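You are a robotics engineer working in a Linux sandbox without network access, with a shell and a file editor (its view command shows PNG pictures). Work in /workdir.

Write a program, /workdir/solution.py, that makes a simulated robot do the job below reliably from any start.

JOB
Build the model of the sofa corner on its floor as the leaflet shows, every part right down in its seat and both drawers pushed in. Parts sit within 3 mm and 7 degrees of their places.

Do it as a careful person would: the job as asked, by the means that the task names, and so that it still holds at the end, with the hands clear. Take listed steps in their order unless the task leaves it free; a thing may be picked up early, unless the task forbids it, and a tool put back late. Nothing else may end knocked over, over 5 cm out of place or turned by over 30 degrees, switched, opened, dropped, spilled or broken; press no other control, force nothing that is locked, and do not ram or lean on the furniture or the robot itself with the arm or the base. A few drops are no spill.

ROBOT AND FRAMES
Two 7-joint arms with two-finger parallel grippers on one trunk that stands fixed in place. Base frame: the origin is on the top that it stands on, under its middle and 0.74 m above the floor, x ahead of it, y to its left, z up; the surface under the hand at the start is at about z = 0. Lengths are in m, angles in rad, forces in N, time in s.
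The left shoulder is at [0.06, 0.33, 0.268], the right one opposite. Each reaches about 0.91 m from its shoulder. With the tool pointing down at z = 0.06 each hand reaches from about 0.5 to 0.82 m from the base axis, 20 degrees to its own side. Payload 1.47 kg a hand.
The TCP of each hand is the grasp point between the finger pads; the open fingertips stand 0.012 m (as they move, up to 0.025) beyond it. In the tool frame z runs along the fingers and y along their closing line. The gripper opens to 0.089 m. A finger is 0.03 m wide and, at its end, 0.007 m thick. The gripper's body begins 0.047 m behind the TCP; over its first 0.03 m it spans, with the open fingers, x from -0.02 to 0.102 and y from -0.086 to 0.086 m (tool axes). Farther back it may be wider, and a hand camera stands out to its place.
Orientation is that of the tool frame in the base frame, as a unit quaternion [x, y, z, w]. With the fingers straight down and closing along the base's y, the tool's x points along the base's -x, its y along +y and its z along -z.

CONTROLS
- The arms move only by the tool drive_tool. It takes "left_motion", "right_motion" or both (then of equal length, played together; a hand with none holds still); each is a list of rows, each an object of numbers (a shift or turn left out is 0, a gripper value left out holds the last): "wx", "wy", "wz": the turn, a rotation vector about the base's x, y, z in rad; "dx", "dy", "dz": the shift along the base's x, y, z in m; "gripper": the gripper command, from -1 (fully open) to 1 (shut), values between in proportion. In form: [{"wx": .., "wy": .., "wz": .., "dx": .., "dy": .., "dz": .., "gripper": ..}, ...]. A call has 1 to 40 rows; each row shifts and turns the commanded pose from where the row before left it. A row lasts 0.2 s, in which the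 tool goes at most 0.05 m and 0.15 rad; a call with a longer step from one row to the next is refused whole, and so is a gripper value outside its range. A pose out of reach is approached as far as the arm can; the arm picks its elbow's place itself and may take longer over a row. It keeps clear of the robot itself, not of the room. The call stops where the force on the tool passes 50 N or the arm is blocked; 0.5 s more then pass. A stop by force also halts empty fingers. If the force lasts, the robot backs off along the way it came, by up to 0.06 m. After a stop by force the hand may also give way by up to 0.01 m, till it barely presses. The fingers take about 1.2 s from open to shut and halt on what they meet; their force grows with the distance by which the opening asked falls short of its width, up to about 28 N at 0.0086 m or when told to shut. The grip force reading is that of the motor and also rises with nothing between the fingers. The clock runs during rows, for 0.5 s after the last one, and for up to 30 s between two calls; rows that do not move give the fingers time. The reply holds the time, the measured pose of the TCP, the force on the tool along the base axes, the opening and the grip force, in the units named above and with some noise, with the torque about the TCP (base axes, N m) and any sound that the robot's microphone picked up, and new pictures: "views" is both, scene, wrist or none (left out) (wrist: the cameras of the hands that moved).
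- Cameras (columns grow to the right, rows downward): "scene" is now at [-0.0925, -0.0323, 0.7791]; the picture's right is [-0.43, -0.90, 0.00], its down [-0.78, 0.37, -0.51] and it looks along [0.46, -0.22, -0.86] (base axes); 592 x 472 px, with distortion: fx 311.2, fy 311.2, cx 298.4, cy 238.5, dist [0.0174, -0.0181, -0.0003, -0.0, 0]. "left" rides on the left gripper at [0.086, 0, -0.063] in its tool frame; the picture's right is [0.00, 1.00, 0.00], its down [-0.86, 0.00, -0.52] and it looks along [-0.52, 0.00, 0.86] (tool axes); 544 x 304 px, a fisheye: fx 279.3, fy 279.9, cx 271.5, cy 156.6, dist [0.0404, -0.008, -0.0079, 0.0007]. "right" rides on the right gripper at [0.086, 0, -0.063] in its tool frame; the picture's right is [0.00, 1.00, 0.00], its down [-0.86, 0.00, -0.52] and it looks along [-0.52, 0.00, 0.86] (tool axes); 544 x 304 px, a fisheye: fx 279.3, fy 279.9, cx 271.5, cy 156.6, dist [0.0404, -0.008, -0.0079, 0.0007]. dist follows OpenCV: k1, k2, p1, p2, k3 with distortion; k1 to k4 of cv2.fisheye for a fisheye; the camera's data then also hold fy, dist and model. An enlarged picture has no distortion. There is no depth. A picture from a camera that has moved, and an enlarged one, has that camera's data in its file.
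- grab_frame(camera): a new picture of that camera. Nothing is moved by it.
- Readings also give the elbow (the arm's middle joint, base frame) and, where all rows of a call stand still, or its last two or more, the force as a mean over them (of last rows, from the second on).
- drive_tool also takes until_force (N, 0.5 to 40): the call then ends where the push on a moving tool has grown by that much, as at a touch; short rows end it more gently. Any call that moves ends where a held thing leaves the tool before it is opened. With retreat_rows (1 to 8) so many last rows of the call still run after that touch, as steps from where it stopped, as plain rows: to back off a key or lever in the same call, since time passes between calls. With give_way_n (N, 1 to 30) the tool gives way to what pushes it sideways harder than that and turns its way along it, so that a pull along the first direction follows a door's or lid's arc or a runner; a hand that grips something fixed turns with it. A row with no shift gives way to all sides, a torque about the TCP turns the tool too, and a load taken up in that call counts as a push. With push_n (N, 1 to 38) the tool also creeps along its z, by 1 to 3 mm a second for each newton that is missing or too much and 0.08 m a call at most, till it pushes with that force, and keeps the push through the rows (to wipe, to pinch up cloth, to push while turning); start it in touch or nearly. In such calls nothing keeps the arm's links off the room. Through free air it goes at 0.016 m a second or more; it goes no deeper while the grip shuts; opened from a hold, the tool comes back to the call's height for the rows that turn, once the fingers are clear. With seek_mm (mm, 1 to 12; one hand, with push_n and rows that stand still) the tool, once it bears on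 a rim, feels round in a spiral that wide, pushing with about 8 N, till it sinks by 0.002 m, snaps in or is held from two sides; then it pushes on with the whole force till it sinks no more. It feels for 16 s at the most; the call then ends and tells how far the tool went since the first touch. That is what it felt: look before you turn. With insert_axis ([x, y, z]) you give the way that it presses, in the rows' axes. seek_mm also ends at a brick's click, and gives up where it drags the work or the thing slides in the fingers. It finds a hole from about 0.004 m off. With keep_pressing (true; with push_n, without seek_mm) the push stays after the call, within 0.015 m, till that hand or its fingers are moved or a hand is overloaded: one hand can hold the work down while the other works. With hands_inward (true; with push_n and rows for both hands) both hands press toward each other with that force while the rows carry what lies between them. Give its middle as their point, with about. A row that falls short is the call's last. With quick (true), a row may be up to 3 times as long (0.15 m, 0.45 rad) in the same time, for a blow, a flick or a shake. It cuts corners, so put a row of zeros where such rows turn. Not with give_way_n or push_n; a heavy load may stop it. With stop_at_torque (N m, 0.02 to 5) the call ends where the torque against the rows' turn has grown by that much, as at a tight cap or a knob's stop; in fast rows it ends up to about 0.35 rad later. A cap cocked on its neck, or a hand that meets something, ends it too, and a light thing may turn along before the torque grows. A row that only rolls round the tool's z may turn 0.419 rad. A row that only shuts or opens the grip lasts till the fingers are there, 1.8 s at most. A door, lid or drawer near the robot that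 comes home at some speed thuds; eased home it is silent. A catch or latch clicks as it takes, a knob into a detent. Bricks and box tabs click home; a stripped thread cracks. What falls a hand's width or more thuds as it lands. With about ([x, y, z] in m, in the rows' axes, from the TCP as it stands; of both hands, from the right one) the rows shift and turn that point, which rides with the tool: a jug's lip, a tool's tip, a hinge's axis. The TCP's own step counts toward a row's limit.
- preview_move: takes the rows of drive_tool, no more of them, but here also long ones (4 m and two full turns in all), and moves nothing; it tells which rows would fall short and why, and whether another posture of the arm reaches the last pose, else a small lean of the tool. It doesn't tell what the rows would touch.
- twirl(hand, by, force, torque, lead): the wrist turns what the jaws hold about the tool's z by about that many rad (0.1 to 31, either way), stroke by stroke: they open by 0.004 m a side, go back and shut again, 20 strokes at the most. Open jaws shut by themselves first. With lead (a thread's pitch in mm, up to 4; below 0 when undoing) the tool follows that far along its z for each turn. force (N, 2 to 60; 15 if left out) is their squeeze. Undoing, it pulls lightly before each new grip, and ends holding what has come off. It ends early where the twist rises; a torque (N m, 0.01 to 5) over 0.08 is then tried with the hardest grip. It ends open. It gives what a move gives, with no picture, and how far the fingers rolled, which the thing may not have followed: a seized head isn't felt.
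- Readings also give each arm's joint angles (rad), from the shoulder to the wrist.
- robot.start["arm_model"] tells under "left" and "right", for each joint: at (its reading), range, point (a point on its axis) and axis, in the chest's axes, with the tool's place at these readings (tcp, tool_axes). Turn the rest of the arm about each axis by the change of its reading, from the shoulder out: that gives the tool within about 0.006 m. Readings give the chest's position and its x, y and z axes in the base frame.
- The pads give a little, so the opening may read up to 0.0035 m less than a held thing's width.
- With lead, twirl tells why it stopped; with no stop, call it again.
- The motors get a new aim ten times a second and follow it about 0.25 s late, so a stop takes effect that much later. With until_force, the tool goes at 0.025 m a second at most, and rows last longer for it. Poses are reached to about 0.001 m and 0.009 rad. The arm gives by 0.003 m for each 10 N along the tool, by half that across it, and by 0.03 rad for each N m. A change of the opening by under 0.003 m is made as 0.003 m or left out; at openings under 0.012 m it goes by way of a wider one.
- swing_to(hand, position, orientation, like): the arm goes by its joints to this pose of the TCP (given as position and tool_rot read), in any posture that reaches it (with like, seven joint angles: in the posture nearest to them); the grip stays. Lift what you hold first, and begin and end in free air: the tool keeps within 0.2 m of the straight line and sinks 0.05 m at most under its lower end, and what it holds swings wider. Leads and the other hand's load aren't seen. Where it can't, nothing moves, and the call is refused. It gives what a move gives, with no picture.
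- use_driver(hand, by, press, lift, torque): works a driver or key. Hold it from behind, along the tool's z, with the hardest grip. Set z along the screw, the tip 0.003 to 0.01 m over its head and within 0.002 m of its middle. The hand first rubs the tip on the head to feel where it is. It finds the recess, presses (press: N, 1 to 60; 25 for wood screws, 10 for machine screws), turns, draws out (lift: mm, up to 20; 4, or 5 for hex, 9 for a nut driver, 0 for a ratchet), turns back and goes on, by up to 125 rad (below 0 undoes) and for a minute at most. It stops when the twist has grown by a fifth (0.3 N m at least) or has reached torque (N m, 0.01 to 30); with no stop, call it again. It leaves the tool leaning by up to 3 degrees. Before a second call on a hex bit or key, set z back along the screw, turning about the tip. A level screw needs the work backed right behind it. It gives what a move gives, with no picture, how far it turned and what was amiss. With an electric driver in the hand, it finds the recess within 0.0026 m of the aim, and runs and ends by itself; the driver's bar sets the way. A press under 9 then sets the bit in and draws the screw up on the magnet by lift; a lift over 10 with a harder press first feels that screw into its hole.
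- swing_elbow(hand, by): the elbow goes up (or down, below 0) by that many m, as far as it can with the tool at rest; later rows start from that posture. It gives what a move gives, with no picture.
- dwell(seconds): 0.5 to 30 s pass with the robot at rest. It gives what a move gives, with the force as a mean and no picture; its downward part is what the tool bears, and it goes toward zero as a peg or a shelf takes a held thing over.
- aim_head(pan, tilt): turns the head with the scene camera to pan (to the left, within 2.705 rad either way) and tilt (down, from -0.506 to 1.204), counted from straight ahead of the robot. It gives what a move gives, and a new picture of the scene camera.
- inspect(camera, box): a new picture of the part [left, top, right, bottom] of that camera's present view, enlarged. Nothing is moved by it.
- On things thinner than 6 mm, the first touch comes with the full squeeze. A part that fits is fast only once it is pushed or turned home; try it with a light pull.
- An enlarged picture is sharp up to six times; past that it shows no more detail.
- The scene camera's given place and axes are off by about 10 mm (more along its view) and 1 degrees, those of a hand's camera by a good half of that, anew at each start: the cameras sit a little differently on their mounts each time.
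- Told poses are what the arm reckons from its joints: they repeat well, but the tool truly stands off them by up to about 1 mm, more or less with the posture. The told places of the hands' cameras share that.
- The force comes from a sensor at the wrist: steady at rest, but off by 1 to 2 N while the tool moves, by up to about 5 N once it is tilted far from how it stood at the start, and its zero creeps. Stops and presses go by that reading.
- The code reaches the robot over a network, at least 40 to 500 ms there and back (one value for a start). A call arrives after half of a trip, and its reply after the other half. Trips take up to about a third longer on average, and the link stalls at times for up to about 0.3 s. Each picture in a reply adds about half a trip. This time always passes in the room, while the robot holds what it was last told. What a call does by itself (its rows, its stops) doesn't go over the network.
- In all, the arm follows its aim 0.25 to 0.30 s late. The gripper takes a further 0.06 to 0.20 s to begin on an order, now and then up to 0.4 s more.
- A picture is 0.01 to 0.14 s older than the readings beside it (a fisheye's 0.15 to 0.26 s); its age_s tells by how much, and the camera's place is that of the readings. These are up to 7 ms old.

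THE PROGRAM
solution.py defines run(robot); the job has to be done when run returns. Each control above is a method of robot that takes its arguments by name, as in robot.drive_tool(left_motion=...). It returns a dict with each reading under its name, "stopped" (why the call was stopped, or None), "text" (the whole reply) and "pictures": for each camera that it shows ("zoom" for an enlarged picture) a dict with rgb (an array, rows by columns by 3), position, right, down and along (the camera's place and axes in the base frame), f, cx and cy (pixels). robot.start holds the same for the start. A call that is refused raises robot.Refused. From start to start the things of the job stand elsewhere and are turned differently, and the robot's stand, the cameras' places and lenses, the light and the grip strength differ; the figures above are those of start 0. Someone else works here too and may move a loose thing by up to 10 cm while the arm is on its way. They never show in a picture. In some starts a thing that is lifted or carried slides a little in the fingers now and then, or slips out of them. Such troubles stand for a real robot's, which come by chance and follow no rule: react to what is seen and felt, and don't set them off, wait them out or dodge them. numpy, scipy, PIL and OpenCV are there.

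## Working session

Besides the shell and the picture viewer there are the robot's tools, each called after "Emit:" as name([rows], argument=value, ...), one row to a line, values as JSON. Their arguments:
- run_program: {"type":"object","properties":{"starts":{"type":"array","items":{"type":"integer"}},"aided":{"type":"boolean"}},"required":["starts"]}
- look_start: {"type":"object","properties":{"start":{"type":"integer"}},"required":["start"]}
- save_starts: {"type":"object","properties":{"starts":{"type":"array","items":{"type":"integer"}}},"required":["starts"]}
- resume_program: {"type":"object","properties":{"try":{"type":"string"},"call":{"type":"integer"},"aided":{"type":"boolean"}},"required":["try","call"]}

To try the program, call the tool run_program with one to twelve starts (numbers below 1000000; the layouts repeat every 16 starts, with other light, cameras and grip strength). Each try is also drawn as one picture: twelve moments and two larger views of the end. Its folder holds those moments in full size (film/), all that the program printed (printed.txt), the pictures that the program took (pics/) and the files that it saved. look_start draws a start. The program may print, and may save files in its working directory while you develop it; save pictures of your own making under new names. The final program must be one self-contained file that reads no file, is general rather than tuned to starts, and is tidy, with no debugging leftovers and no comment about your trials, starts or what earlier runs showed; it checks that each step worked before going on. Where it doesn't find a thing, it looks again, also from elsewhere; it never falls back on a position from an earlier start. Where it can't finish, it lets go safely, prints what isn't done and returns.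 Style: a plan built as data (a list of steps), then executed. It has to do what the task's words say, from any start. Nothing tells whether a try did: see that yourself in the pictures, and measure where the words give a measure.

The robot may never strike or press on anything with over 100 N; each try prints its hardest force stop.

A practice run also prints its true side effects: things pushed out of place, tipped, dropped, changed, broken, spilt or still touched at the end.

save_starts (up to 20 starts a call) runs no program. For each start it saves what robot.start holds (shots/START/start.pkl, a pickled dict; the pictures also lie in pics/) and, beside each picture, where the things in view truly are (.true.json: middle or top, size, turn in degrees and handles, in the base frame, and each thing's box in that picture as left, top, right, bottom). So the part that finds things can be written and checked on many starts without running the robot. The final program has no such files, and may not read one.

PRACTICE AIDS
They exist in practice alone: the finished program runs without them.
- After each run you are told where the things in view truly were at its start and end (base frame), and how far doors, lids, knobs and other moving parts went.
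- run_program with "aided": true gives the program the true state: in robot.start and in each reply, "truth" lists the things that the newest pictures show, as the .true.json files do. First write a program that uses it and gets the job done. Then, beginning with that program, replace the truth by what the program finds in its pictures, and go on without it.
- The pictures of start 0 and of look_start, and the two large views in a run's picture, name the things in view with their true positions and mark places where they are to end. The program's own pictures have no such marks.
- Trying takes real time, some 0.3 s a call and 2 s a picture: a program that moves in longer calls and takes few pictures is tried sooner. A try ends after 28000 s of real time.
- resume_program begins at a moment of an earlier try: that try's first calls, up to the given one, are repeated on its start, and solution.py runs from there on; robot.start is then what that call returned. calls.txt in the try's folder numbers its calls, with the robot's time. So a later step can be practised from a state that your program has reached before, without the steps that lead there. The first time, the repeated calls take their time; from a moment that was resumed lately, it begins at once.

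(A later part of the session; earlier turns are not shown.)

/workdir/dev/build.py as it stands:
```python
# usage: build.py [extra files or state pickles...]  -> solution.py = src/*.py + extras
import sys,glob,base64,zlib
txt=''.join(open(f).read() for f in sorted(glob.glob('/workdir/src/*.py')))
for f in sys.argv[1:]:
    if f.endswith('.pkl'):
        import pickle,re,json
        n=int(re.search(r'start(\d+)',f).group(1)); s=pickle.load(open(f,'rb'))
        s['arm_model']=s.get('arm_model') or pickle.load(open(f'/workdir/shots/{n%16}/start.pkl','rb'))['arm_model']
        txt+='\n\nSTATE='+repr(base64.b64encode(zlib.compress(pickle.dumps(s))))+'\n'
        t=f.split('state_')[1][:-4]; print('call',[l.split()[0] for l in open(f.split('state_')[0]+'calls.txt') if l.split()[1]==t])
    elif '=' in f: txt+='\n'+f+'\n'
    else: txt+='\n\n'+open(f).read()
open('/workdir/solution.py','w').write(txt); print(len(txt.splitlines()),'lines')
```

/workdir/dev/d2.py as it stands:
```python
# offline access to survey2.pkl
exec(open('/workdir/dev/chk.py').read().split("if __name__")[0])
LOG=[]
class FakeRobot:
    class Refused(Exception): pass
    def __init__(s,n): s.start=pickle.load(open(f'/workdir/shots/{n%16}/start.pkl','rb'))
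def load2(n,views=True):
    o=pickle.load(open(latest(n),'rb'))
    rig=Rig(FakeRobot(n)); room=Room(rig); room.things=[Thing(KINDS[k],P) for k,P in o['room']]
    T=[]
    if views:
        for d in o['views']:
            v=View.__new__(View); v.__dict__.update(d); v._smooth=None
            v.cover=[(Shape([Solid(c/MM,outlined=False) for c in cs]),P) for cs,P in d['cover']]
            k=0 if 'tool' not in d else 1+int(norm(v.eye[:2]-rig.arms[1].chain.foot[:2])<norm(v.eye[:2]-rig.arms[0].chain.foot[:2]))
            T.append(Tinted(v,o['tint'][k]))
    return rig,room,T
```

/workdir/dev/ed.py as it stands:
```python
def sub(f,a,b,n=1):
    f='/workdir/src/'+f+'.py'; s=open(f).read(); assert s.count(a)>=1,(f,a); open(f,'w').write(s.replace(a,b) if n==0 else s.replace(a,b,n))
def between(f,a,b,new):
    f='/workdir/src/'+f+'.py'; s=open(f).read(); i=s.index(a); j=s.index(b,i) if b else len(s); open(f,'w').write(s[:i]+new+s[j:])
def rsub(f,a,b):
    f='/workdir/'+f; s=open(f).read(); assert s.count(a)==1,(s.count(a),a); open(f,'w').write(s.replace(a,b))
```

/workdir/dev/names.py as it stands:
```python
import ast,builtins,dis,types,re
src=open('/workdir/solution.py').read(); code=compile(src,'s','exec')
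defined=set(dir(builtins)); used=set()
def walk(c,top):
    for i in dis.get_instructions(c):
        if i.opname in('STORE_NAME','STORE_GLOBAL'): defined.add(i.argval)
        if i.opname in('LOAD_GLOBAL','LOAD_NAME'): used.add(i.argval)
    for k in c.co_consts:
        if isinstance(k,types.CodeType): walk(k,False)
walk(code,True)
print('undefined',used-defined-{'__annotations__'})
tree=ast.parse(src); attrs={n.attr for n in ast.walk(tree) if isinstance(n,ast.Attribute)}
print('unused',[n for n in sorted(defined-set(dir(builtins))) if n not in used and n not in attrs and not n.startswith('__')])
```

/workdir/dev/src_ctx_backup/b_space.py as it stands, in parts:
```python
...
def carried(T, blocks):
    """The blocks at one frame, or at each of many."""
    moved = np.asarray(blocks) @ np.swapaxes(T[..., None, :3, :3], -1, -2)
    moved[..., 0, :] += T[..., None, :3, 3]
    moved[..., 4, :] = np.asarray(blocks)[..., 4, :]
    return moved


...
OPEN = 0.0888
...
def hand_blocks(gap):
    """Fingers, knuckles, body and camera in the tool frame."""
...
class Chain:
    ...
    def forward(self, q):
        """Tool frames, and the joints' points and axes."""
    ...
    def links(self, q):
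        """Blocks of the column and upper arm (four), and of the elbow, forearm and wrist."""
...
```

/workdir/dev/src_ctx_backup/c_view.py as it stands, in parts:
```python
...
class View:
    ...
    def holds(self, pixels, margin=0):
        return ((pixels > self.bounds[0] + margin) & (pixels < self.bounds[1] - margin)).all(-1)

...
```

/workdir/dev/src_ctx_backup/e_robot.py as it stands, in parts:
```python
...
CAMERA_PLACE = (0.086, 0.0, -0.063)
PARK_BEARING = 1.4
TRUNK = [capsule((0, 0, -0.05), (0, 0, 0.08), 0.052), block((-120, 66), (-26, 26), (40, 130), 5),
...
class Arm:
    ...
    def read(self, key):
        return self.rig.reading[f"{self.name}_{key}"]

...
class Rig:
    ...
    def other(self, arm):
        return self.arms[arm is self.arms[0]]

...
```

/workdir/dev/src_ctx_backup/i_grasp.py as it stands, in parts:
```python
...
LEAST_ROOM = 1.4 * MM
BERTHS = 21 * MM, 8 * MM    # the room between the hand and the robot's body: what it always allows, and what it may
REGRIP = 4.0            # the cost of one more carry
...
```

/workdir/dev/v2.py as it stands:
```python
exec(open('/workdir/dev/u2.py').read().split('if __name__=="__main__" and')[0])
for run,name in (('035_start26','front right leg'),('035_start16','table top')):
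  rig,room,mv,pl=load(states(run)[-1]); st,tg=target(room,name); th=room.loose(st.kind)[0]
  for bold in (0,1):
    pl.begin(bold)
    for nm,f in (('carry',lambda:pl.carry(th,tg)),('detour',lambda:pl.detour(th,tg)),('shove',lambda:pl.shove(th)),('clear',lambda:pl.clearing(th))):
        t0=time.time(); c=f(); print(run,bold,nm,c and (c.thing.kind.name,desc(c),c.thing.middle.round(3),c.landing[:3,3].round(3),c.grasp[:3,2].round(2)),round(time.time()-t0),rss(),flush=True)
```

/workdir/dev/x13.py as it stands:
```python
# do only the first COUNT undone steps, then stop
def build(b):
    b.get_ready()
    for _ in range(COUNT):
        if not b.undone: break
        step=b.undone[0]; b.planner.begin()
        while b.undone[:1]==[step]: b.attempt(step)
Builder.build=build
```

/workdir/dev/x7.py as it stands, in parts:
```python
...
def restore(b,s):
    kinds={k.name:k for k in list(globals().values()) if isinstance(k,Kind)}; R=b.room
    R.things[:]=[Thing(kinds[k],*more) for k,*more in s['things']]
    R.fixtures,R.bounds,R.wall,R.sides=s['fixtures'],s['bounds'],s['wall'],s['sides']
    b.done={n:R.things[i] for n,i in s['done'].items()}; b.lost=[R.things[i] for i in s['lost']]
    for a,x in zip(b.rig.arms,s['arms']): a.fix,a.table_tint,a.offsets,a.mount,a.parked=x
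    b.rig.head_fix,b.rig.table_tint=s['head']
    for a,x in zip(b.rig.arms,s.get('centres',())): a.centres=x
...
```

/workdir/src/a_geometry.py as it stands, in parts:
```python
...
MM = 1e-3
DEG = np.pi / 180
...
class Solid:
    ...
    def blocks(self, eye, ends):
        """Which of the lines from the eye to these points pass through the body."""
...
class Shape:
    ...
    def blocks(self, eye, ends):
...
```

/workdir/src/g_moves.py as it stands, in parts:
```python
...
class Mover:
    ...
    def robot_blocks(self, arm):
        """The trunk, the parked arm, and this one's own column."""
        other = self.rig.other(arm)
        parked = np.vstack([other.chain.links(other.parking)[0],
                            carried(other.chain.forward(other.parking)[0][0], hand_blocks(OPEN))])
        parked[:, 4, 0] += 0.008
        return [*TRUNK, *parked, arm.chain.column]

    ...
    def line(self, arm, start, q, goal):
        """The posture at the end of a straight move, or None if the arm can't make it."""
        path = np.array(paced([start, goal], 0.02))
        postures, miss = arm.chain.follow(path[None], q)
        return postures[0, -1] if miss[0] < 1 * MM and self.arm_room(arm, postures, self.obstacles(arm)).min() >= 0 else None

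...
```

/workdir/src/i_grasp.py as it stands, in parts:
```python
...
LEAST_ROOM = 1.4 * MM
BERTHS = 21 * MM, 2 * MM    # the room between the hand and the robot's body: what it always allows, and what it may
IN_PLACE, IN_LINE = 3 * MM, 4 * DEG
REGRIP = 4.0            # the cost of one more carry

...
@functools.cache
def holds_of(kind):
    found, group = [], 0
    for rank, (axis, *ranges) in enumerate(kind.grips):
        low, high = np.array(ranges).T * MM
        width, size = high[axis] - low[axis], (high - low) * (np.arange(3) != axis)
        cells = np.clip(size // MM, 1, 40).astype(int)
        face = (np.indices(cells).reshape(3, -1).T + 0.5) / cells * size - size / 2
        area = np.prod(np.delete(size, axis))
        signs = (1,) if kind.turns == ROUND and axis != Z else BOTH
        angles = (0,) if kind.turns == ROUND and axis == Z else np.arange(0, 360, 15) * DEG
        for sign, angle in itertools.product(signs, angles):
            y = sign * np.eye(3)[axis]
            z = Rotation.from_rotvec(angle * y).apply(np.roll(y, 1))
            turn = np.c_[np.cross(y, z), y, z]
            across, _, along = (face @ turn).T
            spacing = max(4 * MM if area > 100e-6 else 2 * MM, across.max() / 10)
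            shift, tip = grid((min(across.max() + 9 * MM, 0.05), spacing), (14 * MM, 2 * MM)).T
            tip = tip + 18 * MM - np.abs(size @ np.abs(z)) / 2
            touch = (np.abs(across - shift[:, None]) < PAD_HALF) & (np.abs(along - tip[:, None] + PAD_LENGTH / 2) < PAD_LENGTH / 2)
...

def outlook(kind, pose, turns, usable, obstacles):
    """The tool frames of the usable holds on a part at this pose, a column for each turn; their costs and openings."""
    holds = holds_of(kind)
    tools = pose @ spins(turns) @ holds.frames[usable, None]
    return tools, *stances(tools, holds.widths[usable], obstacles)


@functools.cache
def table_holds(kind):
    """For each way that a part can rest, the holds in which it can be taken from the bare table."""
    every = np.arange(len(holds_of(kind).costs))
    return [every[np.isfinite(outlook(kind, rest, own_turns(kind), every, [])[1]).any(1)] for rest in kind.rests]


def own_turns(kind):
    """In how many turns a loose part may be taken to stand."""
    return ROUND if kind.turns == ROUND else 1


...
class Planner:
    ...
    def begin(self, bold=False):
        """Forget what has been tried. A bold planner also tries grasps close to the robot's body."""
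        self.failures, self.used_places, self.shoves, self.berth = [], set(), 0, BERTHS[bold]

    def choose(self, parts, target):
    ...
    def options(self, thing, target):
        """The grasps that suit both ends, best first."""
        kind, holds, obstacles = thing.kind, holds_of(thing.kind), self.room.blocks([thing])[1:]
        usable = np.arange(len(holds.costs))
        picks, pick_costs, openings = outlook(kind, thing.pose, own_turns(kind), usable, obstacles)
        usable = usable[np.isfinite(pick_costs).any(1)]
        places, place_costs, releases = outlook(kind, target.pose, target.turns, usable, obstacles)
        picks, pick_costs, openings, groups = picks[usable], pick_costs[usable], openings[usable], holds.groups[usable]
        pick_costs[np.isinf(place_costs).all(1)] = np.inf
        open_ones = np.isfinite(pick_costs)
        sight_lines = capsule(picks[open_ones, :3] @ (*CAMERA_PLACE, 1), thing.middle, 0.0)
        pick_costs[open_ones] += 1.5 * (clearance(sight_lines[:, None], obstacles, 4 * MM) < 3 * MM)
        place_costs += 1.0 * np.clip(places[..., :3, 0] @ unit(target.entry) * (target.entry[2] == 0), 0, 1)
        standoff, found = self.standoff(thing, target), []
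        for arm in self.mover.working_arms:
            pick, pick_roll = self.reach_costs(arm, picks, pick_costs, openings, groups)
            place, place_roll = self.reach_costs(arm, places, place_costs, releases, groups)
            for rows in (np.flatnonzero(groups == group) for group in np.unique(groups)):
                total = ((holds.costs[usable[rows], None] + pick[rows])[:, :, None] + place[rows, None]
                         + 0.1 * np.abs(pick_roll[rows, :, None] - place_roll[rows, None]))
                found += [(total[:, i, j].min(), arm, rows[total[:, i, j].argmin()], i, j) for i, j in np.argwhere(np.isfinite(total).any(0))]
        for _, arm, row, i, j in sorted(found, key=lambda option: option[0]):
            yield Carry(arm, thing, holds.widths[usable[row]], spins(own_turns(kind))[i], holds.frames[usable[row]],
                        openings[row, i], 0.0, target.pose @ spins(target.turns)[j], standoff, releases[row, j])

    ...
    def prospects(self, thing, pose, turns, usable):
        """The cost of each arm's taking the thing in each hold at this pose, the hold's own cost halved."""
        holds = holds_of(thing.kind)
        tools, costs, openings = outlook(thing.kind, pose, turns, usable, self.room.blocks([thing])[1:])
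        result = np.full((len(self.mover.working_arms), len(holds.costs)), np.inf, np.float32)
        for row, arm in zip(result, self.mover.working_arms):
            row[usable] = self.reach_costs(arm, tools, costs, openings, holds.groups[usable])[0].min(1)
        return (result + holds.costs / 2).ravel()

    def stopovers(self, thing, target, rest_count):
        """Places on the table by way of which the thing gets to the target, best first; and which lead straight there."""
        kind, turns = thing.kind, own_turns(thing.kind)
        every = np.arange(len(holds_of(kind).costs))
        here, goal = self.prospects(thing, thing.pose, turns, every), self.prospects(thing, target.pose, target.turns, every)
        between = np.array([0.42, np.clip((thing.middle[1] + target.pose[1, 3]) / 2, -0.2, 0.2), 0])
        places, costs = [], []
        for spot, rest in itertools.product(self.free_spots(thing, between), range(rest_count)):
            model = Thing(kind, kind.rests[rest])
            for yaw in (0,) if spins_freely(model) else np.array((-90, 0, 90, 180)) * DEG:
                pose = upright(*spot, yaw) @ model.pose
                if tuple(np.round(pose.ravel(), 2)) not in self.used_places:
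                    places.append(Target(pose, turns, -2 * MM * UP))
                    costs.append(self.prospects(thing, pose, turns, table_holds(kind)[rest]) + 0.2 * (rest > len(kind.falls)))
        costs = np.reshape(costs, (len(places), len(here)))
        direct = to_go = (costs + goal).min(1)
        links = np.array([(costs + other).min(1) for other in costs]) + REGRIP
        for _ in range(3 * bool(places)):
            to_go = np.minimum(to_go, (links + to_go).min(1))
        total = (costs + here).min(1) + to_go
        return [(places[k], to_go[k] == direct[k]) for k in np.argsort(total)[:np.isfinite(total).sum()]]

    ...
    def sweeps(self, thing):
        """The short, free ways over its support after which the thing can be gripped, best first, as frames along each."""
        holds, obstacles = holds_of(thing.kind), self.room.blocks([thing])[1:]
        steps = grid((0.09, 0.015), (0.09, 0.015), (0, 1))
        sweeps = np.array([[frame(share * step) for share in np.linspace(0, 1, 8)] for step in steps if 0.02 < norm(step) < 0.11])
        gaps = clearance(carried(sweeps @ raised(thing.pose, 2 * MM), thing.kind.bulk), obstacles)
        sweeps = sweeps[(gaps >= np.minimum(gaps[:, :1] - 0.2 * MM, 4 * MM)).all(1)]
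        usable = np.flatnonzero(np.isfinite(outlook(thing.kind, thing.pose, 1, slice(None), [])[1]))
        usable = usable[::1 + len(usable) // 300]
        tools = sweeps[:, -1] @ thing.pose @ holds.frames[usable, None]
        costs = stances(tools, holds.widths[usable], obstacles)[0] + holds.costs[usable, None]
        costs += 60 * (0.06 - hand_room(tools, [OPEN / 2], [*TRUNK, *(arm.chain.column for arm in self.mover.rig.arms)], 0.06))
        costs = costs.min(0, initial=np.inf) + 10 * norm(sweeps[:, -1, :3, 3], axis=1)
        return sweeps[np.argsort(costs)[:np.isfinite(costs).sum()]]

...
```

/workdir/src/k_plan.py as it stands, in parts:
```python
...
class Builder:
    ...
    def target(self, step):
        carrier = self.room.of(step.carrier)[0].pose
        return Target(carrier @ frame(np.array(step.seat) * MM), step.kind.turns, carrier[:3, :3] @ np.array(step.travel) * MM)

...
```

```bash
cd /workdir && python - <<'E'
exec(open('/workdir/dev/ed.py').read())
sub('e_robot','PARK_BEARING = 1.4','PARK_BEARING = 2.0')
sub('g_moves','''        parked = np.vstack([other.chain.links(other.parking)[0],
                            carried(other.chain.forward(other.parking)[0][0], hand_blocks(OPEN))])
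        parked[:, 4, 0] += 0.008
''','''        parked = np.vstack([other.chain.links(other.parking)[0],
                            carried(other.chain.forward(other.parking)[0][0], hand_blocks(OPEN))])
        parked[1:, 4, 0] += 0.008
''')
sub('i_grasp','BERTHS = 21 * MM, 2 * MM ','BERTHS = 21 * MM, 8 * MM ')
sub('i_grasp','def holds_of(kind):','def holds_of(kind, pitch):\n    """The holds on a kind of part, at so many degrees from one another round each closing line."""')
sub('i_grasp','else np.arange(0, 360, 15) * DEG\n        for sign','else np.arange(0, 360, pitch) * DEG\n        for sign')
sub('i_grasp','''def outlook(kind, pose, turns, usable, obstacles):''','''def outlook(holds, pose, turns, usable, obstacles):''')
sub('i_grasp','''    holds = holds_of(kind)
    tools = pose''','''    tools = pose''')
sub('i_grasp','''def table_holds(kind):''','''def table_holds(kind, pitch):''')
sub('i_grasp','''    every = np.arange(len(holds_of(kind).costs))
    return [every[np.isfinite(outlook(kind, rest, own_turns(kind), every, [])[1]).any(1)] for rest in kind.rests]''','''    return [np.flatnonzero(np.isfinite(outlook(holds_of(kind, pitch), rest, own_turns(kind), EVERY, [])[1]).any(1)) for rest in kind.rests]''')
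sub('i_grasp','REGRIP = 4.0 ','PITCHES = 15, 5         # degrees between the holds that are tried, at first and in a tight place\nEVERY = slice(None)\nREGRIP = 4.0 ')
sub('i_grasp','''A bold planner also tries grasps close to the robot's body."""
        self.failures, self.used_places, self.shoves, self.berth = [], set(), 0, BERTHS[bold]
''','''A bold planner tries more grasps, also close to the robot's body."""
        self.failures, self.used_places, self.shoves = [], set(), 0
        self.berth, self.pitch = BERTHS[bold], PITCHES[bold]
''')
sub('i_grasp','''        kind, holds, obstacles = thing.kind, holds_of(thing.kind), self.room.blocks([thing])[1:]
        usable = np.arange(len(holds.costs))
        picks, pick_costs, openings = outlook(kind, thing.pose, own_turns(kind), usable, obstacles)
        usable = usable[np.isfinite(pick_costs).any(1)]
        places, place_costs, releases = outlook(kind, target''','''        kind, holds, obstacles = thing.kind, holds_of(thing.kind, self.pitch), self.room.blocks([thing])[1:]
        picks, pick_costs, openings = outlook(holds, thing.pose, own_turns(kind), EVERY, obstacles)
        usable = np.flatnonzero(np.isfinite(pick_costs).any(1))
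        places, place_costs, releases = outlook(holds, target''')
sub('i_grasp','''        holds = holds_of(thing.kind)
        tools, costs, openings = outlook(thing.kind, pose''','''        holds = holds_of(thing.kind, self.pitch)
        tools, costs, openings = outlook(holds, pose''')
sub('i_grasp','''        every = np.arange(len(holds_of(kind).costs))
        here, goal = self.prospects(thing, thing.pose, turns, every), self.prospects(thing, target.pose, target.turns, every)''','''        here, goal = self.prospects(thing, thing.pose, turns, EVERY), self.prospects(thing, target.pose, target.turns, EVERY)''')
sub('i_grasp','table_holds(kind)[rest]','table_holds(kind, self.pitch)[rest]')
sub('i_grasp','holds, obstacles = holds_of(thing.kind), self.room','holds, obstacles = holds_of(thing.kind, PITCHES[0]), self.room')
sub('i_grasp','outlook(thing.kind, thing.pose, 1, slice(None), [])','outlook(holds, thing.pose, 1, EVERY, [])')
E
python dev/build.py dev/x7.py >/dev/null; python dev/names.py; python dev/v2.py
```

```text
undefined {'STATE'}
unused ['run']
035_start26 0 carry None 3 162
035_start26 0 detour None 17 162
035_start26 0 shove None 1 162
035_start26 0 clear None 0 162
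035_start26 1 carry None 8 208
035_start26 1 detour ('leg', 'L w13 t-19/-19 m9/9 h[0, -2, 23] so14', array([ 0.15, -0.29,  0.01]), array([ 0.08, -0.15,  0.  ]), array([-0.28, -0.15, -0.95])) 65 208
035_start26 1 shove ('leg', 'L w0 t37/37 m0/0 h[-35, 3, 16] so0', array([ 0.15, -0.29,  0.01]), array([ 0.12, -0.21,  0.  ]), array([-0.  , -0.61, -0.8 ])) 1 208
035_start26 1 clear None 0 208
035_start16 0 carry None 1 208
035_start16 0 detour None 11 208
035_start16 0 shove None 0 208
035_start16 0 clear ('sideboard', 'R w40 t-0/-0 m9/9 h[0, 0, 59] so14', array([ 0.33, -0.55,  0.04]), array([0.4 , 0.15, 0.  ]), array([-0.,  0., -1.])) 5 208
035_start16 1 carry ('table top', 'R w54 t-10/-10 m2/9 h[-41, 0, 7] so21', array([ 0.34, -0.47,  0.  ]), array([ 0.25, -0.22,  0.06]), array([ 0.17, -0.02, -0.98])) 2 208
035_start16 1 detour ('table top', 'R w54 t-10/-10 m2/9 h[-41, 0, 7] so14', array([ 0.34, -0.47,  0.  ]), array([0.34, 0.03, 0.  ]), array([ 0.17, -0.02, -0.98])) 6 208
035_start16 1 shove None 0 208
035_start16 1 clear ('sideboard', 'R w40 t-0/-0 m9/9 h[0, 0, 59] so14', array([ 0.33, -0.55,  0.04]), array([0.4 , 0.15, 0.  ]), array([-0.,  0., -1.])) 12 208
```

```bash
cd /workdir && python dev/build.py dev/x7.py dev/x13.py runs/035_start26/state_364.9.pkl 'COUNT=1' && python - <<'E'
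s=open('/workdir/solution.py').read()
s=s.replace("a.fix,a.table_tint,a.offsets,a.mount,a.parked=x","a.fix,a.table_tint,a.offsets,a.mount,a.parked=x; a.parked=False")
open('/workdir/solution.py','w').write(s)
E
(python dev/p1.py 0 1 2 3 4 5 6 7 8 9 10 11 12 13 14 15 > dev/p1_all.txt 2>&1 &) 
```

```text
call ['198']
2567 lines
```

Emit:
resume_program(try="035_start26", call=198)

```text
start 26: the program ran to its end; ended at 803 s after 183 calls; force stops 0; side effects: none; picture: runs/039_start26/film.png
truly, at the start (base frame, m): model sofa leg middle [0.063, -0.155, 0.02], turned 144.0 degrees; model sofa leg middle [0.151, -0.295, 0.006], turned 125.0 degrees; model sofa leg middle [0.421, 0.041, 0.02], turned 147.0 degrees; model sofa leg middle [0.108, 0.111, 0.02], turned 60.0 degrees; model sofa base middle [0.34, 0.08, 0.012], turned -92.0 degrees; model seat pad middle [0.445, 0.187, 0.007], turned -106.0 degrees; model armrest middle [0.347, 0.23, 0.016], turned 27.0 degrees; model seat pad middle [0.475, -0.251, 0.007], turned -67.0 degrees; model armrest middle [0.171, 0.205, 0.016], turned 137.0 degrees; model sofa back middle [0.479, 0.024, 0.025], turned 80.0 degrees; model table trestle middle [0.115, -0.404, 0.025], turned -94.0 degrees; model table trestle middle [0.194, -0.55, 0.025], turned -78.0 degrees; model table top middle [0.297, -0.508, 0.005], turned -97.0 degrees; model lamp stand middle [0.409, -0.779, 0.056], turned 57.0 degrees; model lampshade middle [0.141, -0.706, 0.014], turned 153.0 degrees; model sideboard middle [0.1, -0.571, 0.039], turned 70.0 degrees
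truly, at the end (base frame, m): model sofa leg middle [0.357, -0.154, 0.04], turned -114.0 degrees; model sofa leg middle [0.323, -0.286, 0.04], turned 90.0 degrees; model sofa leg middle [0.323, -0.154, 0.04], turned 133.0 degrees; model sofa leg middle [0.357, -0.285, 0.04], turned -15.0 degrees; model sofa base middle [0.34, 0.08, 0.012], turned -92.0 degrees; model seat pad middle [0.445, 0.187, 0.007], turned -106.0 degrees; model armrest middle [0.347, 0.23, 0.016], turned 27.0 degrees; model seat pad middle [0.475, -0.251, 0.007], turned -67.0 degrees; model armrest middle [0.171, 0.205, 0.016], turned 137.0 degrees; model sofa back middle [0.479, 0.024, 0.025], turned 80.0 degrees; model table trestle middle [0.115, -0.404, 0.025], turned -94.0 degrees; model table trestle middle [0.194, -0.55, 0.025], turned -78.0 degrees; model table top middle [0.297, -0.508, 0.005], turned -97.0 degrees; model lamp stand middle [0.409, -0.779, 0.056], turned 57.0 degrees; model lampshade middle [0.141, -0.706, 0.014], turned 153.0 degrees; model sideboard middle [0.1, -0.571, 0.039], turned 70.0 degrees
front right leg: the leg can't be taken as it was seen.
front right leg: the leg may have toppled.
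236 s
Not done: sofa base, left seat pad, right seat pad, sofa back, left armrest, right armrest, left trestle, right trestle, table top, lamp stand, lampshade, sideboard, vase, left drawer, right drawer, window.
```

```bash
cd /workdir && cut -c1-220 runs/039_start26/log.txt | grep -v "^review\|^==" ; sleep 400; cat dev/p1_all.txt | grep -i "detour\|drag\|fail\|done\|Error" | cut -c1-200
```

```text
faint lamp stand [ 408. -779.   56.] [0.23]
found leg [ 150.78 -295.05    6.16] [-0.    0.99  0.11] 118.59 ([0.38, 0.36, 0.51], 0.76)
None None to None None
TROUBLE the leg can't be taken as it was seen
found leg [ 150.78 -295.06    6.16] [-0.    0.99  0.11] 118.60 ([0.46, 0.34, 0.51], 0.85)
set down L leg from [ 151. -295.    6.] w13 t-19/-19 m9/9 h[0, -2, 23] so14 to [  80.62 -150.      4.01] [ 0.   -0.99  0.11]
look leg [ 0.32 -0.19  0.  ] -0.28 0.96 1.00
grip 12.40 13.00 [-0.11  0.29 -0.22 -0.44 -2.06 -9.65] 0.00 0.94 0.68
held leg [ -0.05  -0.25   1.2    0.57 220.76   1.97] 0.22 [-1.98  0.04] 0.40 [  1.2  220.76] 0.57
set down [  -2.58    0.49   -1.13    0.06 -119.14   -5.02]
TROUBLE the leg may have toppled
found leg [  98.91 -149.58    6.16] [-0.    0.99  0.11] 89.97 ([0.43, 0.38, 0.33], 0.87)
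seat L leg from [  99. -150.    6.] w13 t49/-35 m9/9 h[0, 8, 21] so22 to [ 322.67 -286.35   20.  ] [0. 0. 1.]
look leg [-0.03  0.02  0.  ] 0.10 0.92 1.00
grip 12.40 13.00 [ 0.13  0.09  0.11 -0.31 -0.77 10.21] 0.14 0.95 0.68
held leg [-0.04 -0.11  0.01  0.06 -0.24  1.05] 0.94
floor [ 0.06  0.42 -0.35 -1.43 -0.64  0.78] [0.38 0.45 0.22] 0.92 0.33
insert False short -0.05 off [ 0.5  -0.12 -0.05 -4.13  1.24  0.57] [-1.   1.5  3.5]
floor [-0.32  0.5  -0.39 -1.03 -0.14  2.46] [0.38 0.49 0.29] 0.95 0.36
after [-0.07 -0.3  -0.18  0.24  3.11  0.  ] 0.93 0.72
floor pose [ 339.78 -220.38    0.  ] -90.09
```

```bash
cd /workdir && python dev/build.py dev/x7.py
```

```text
2552 lines
```

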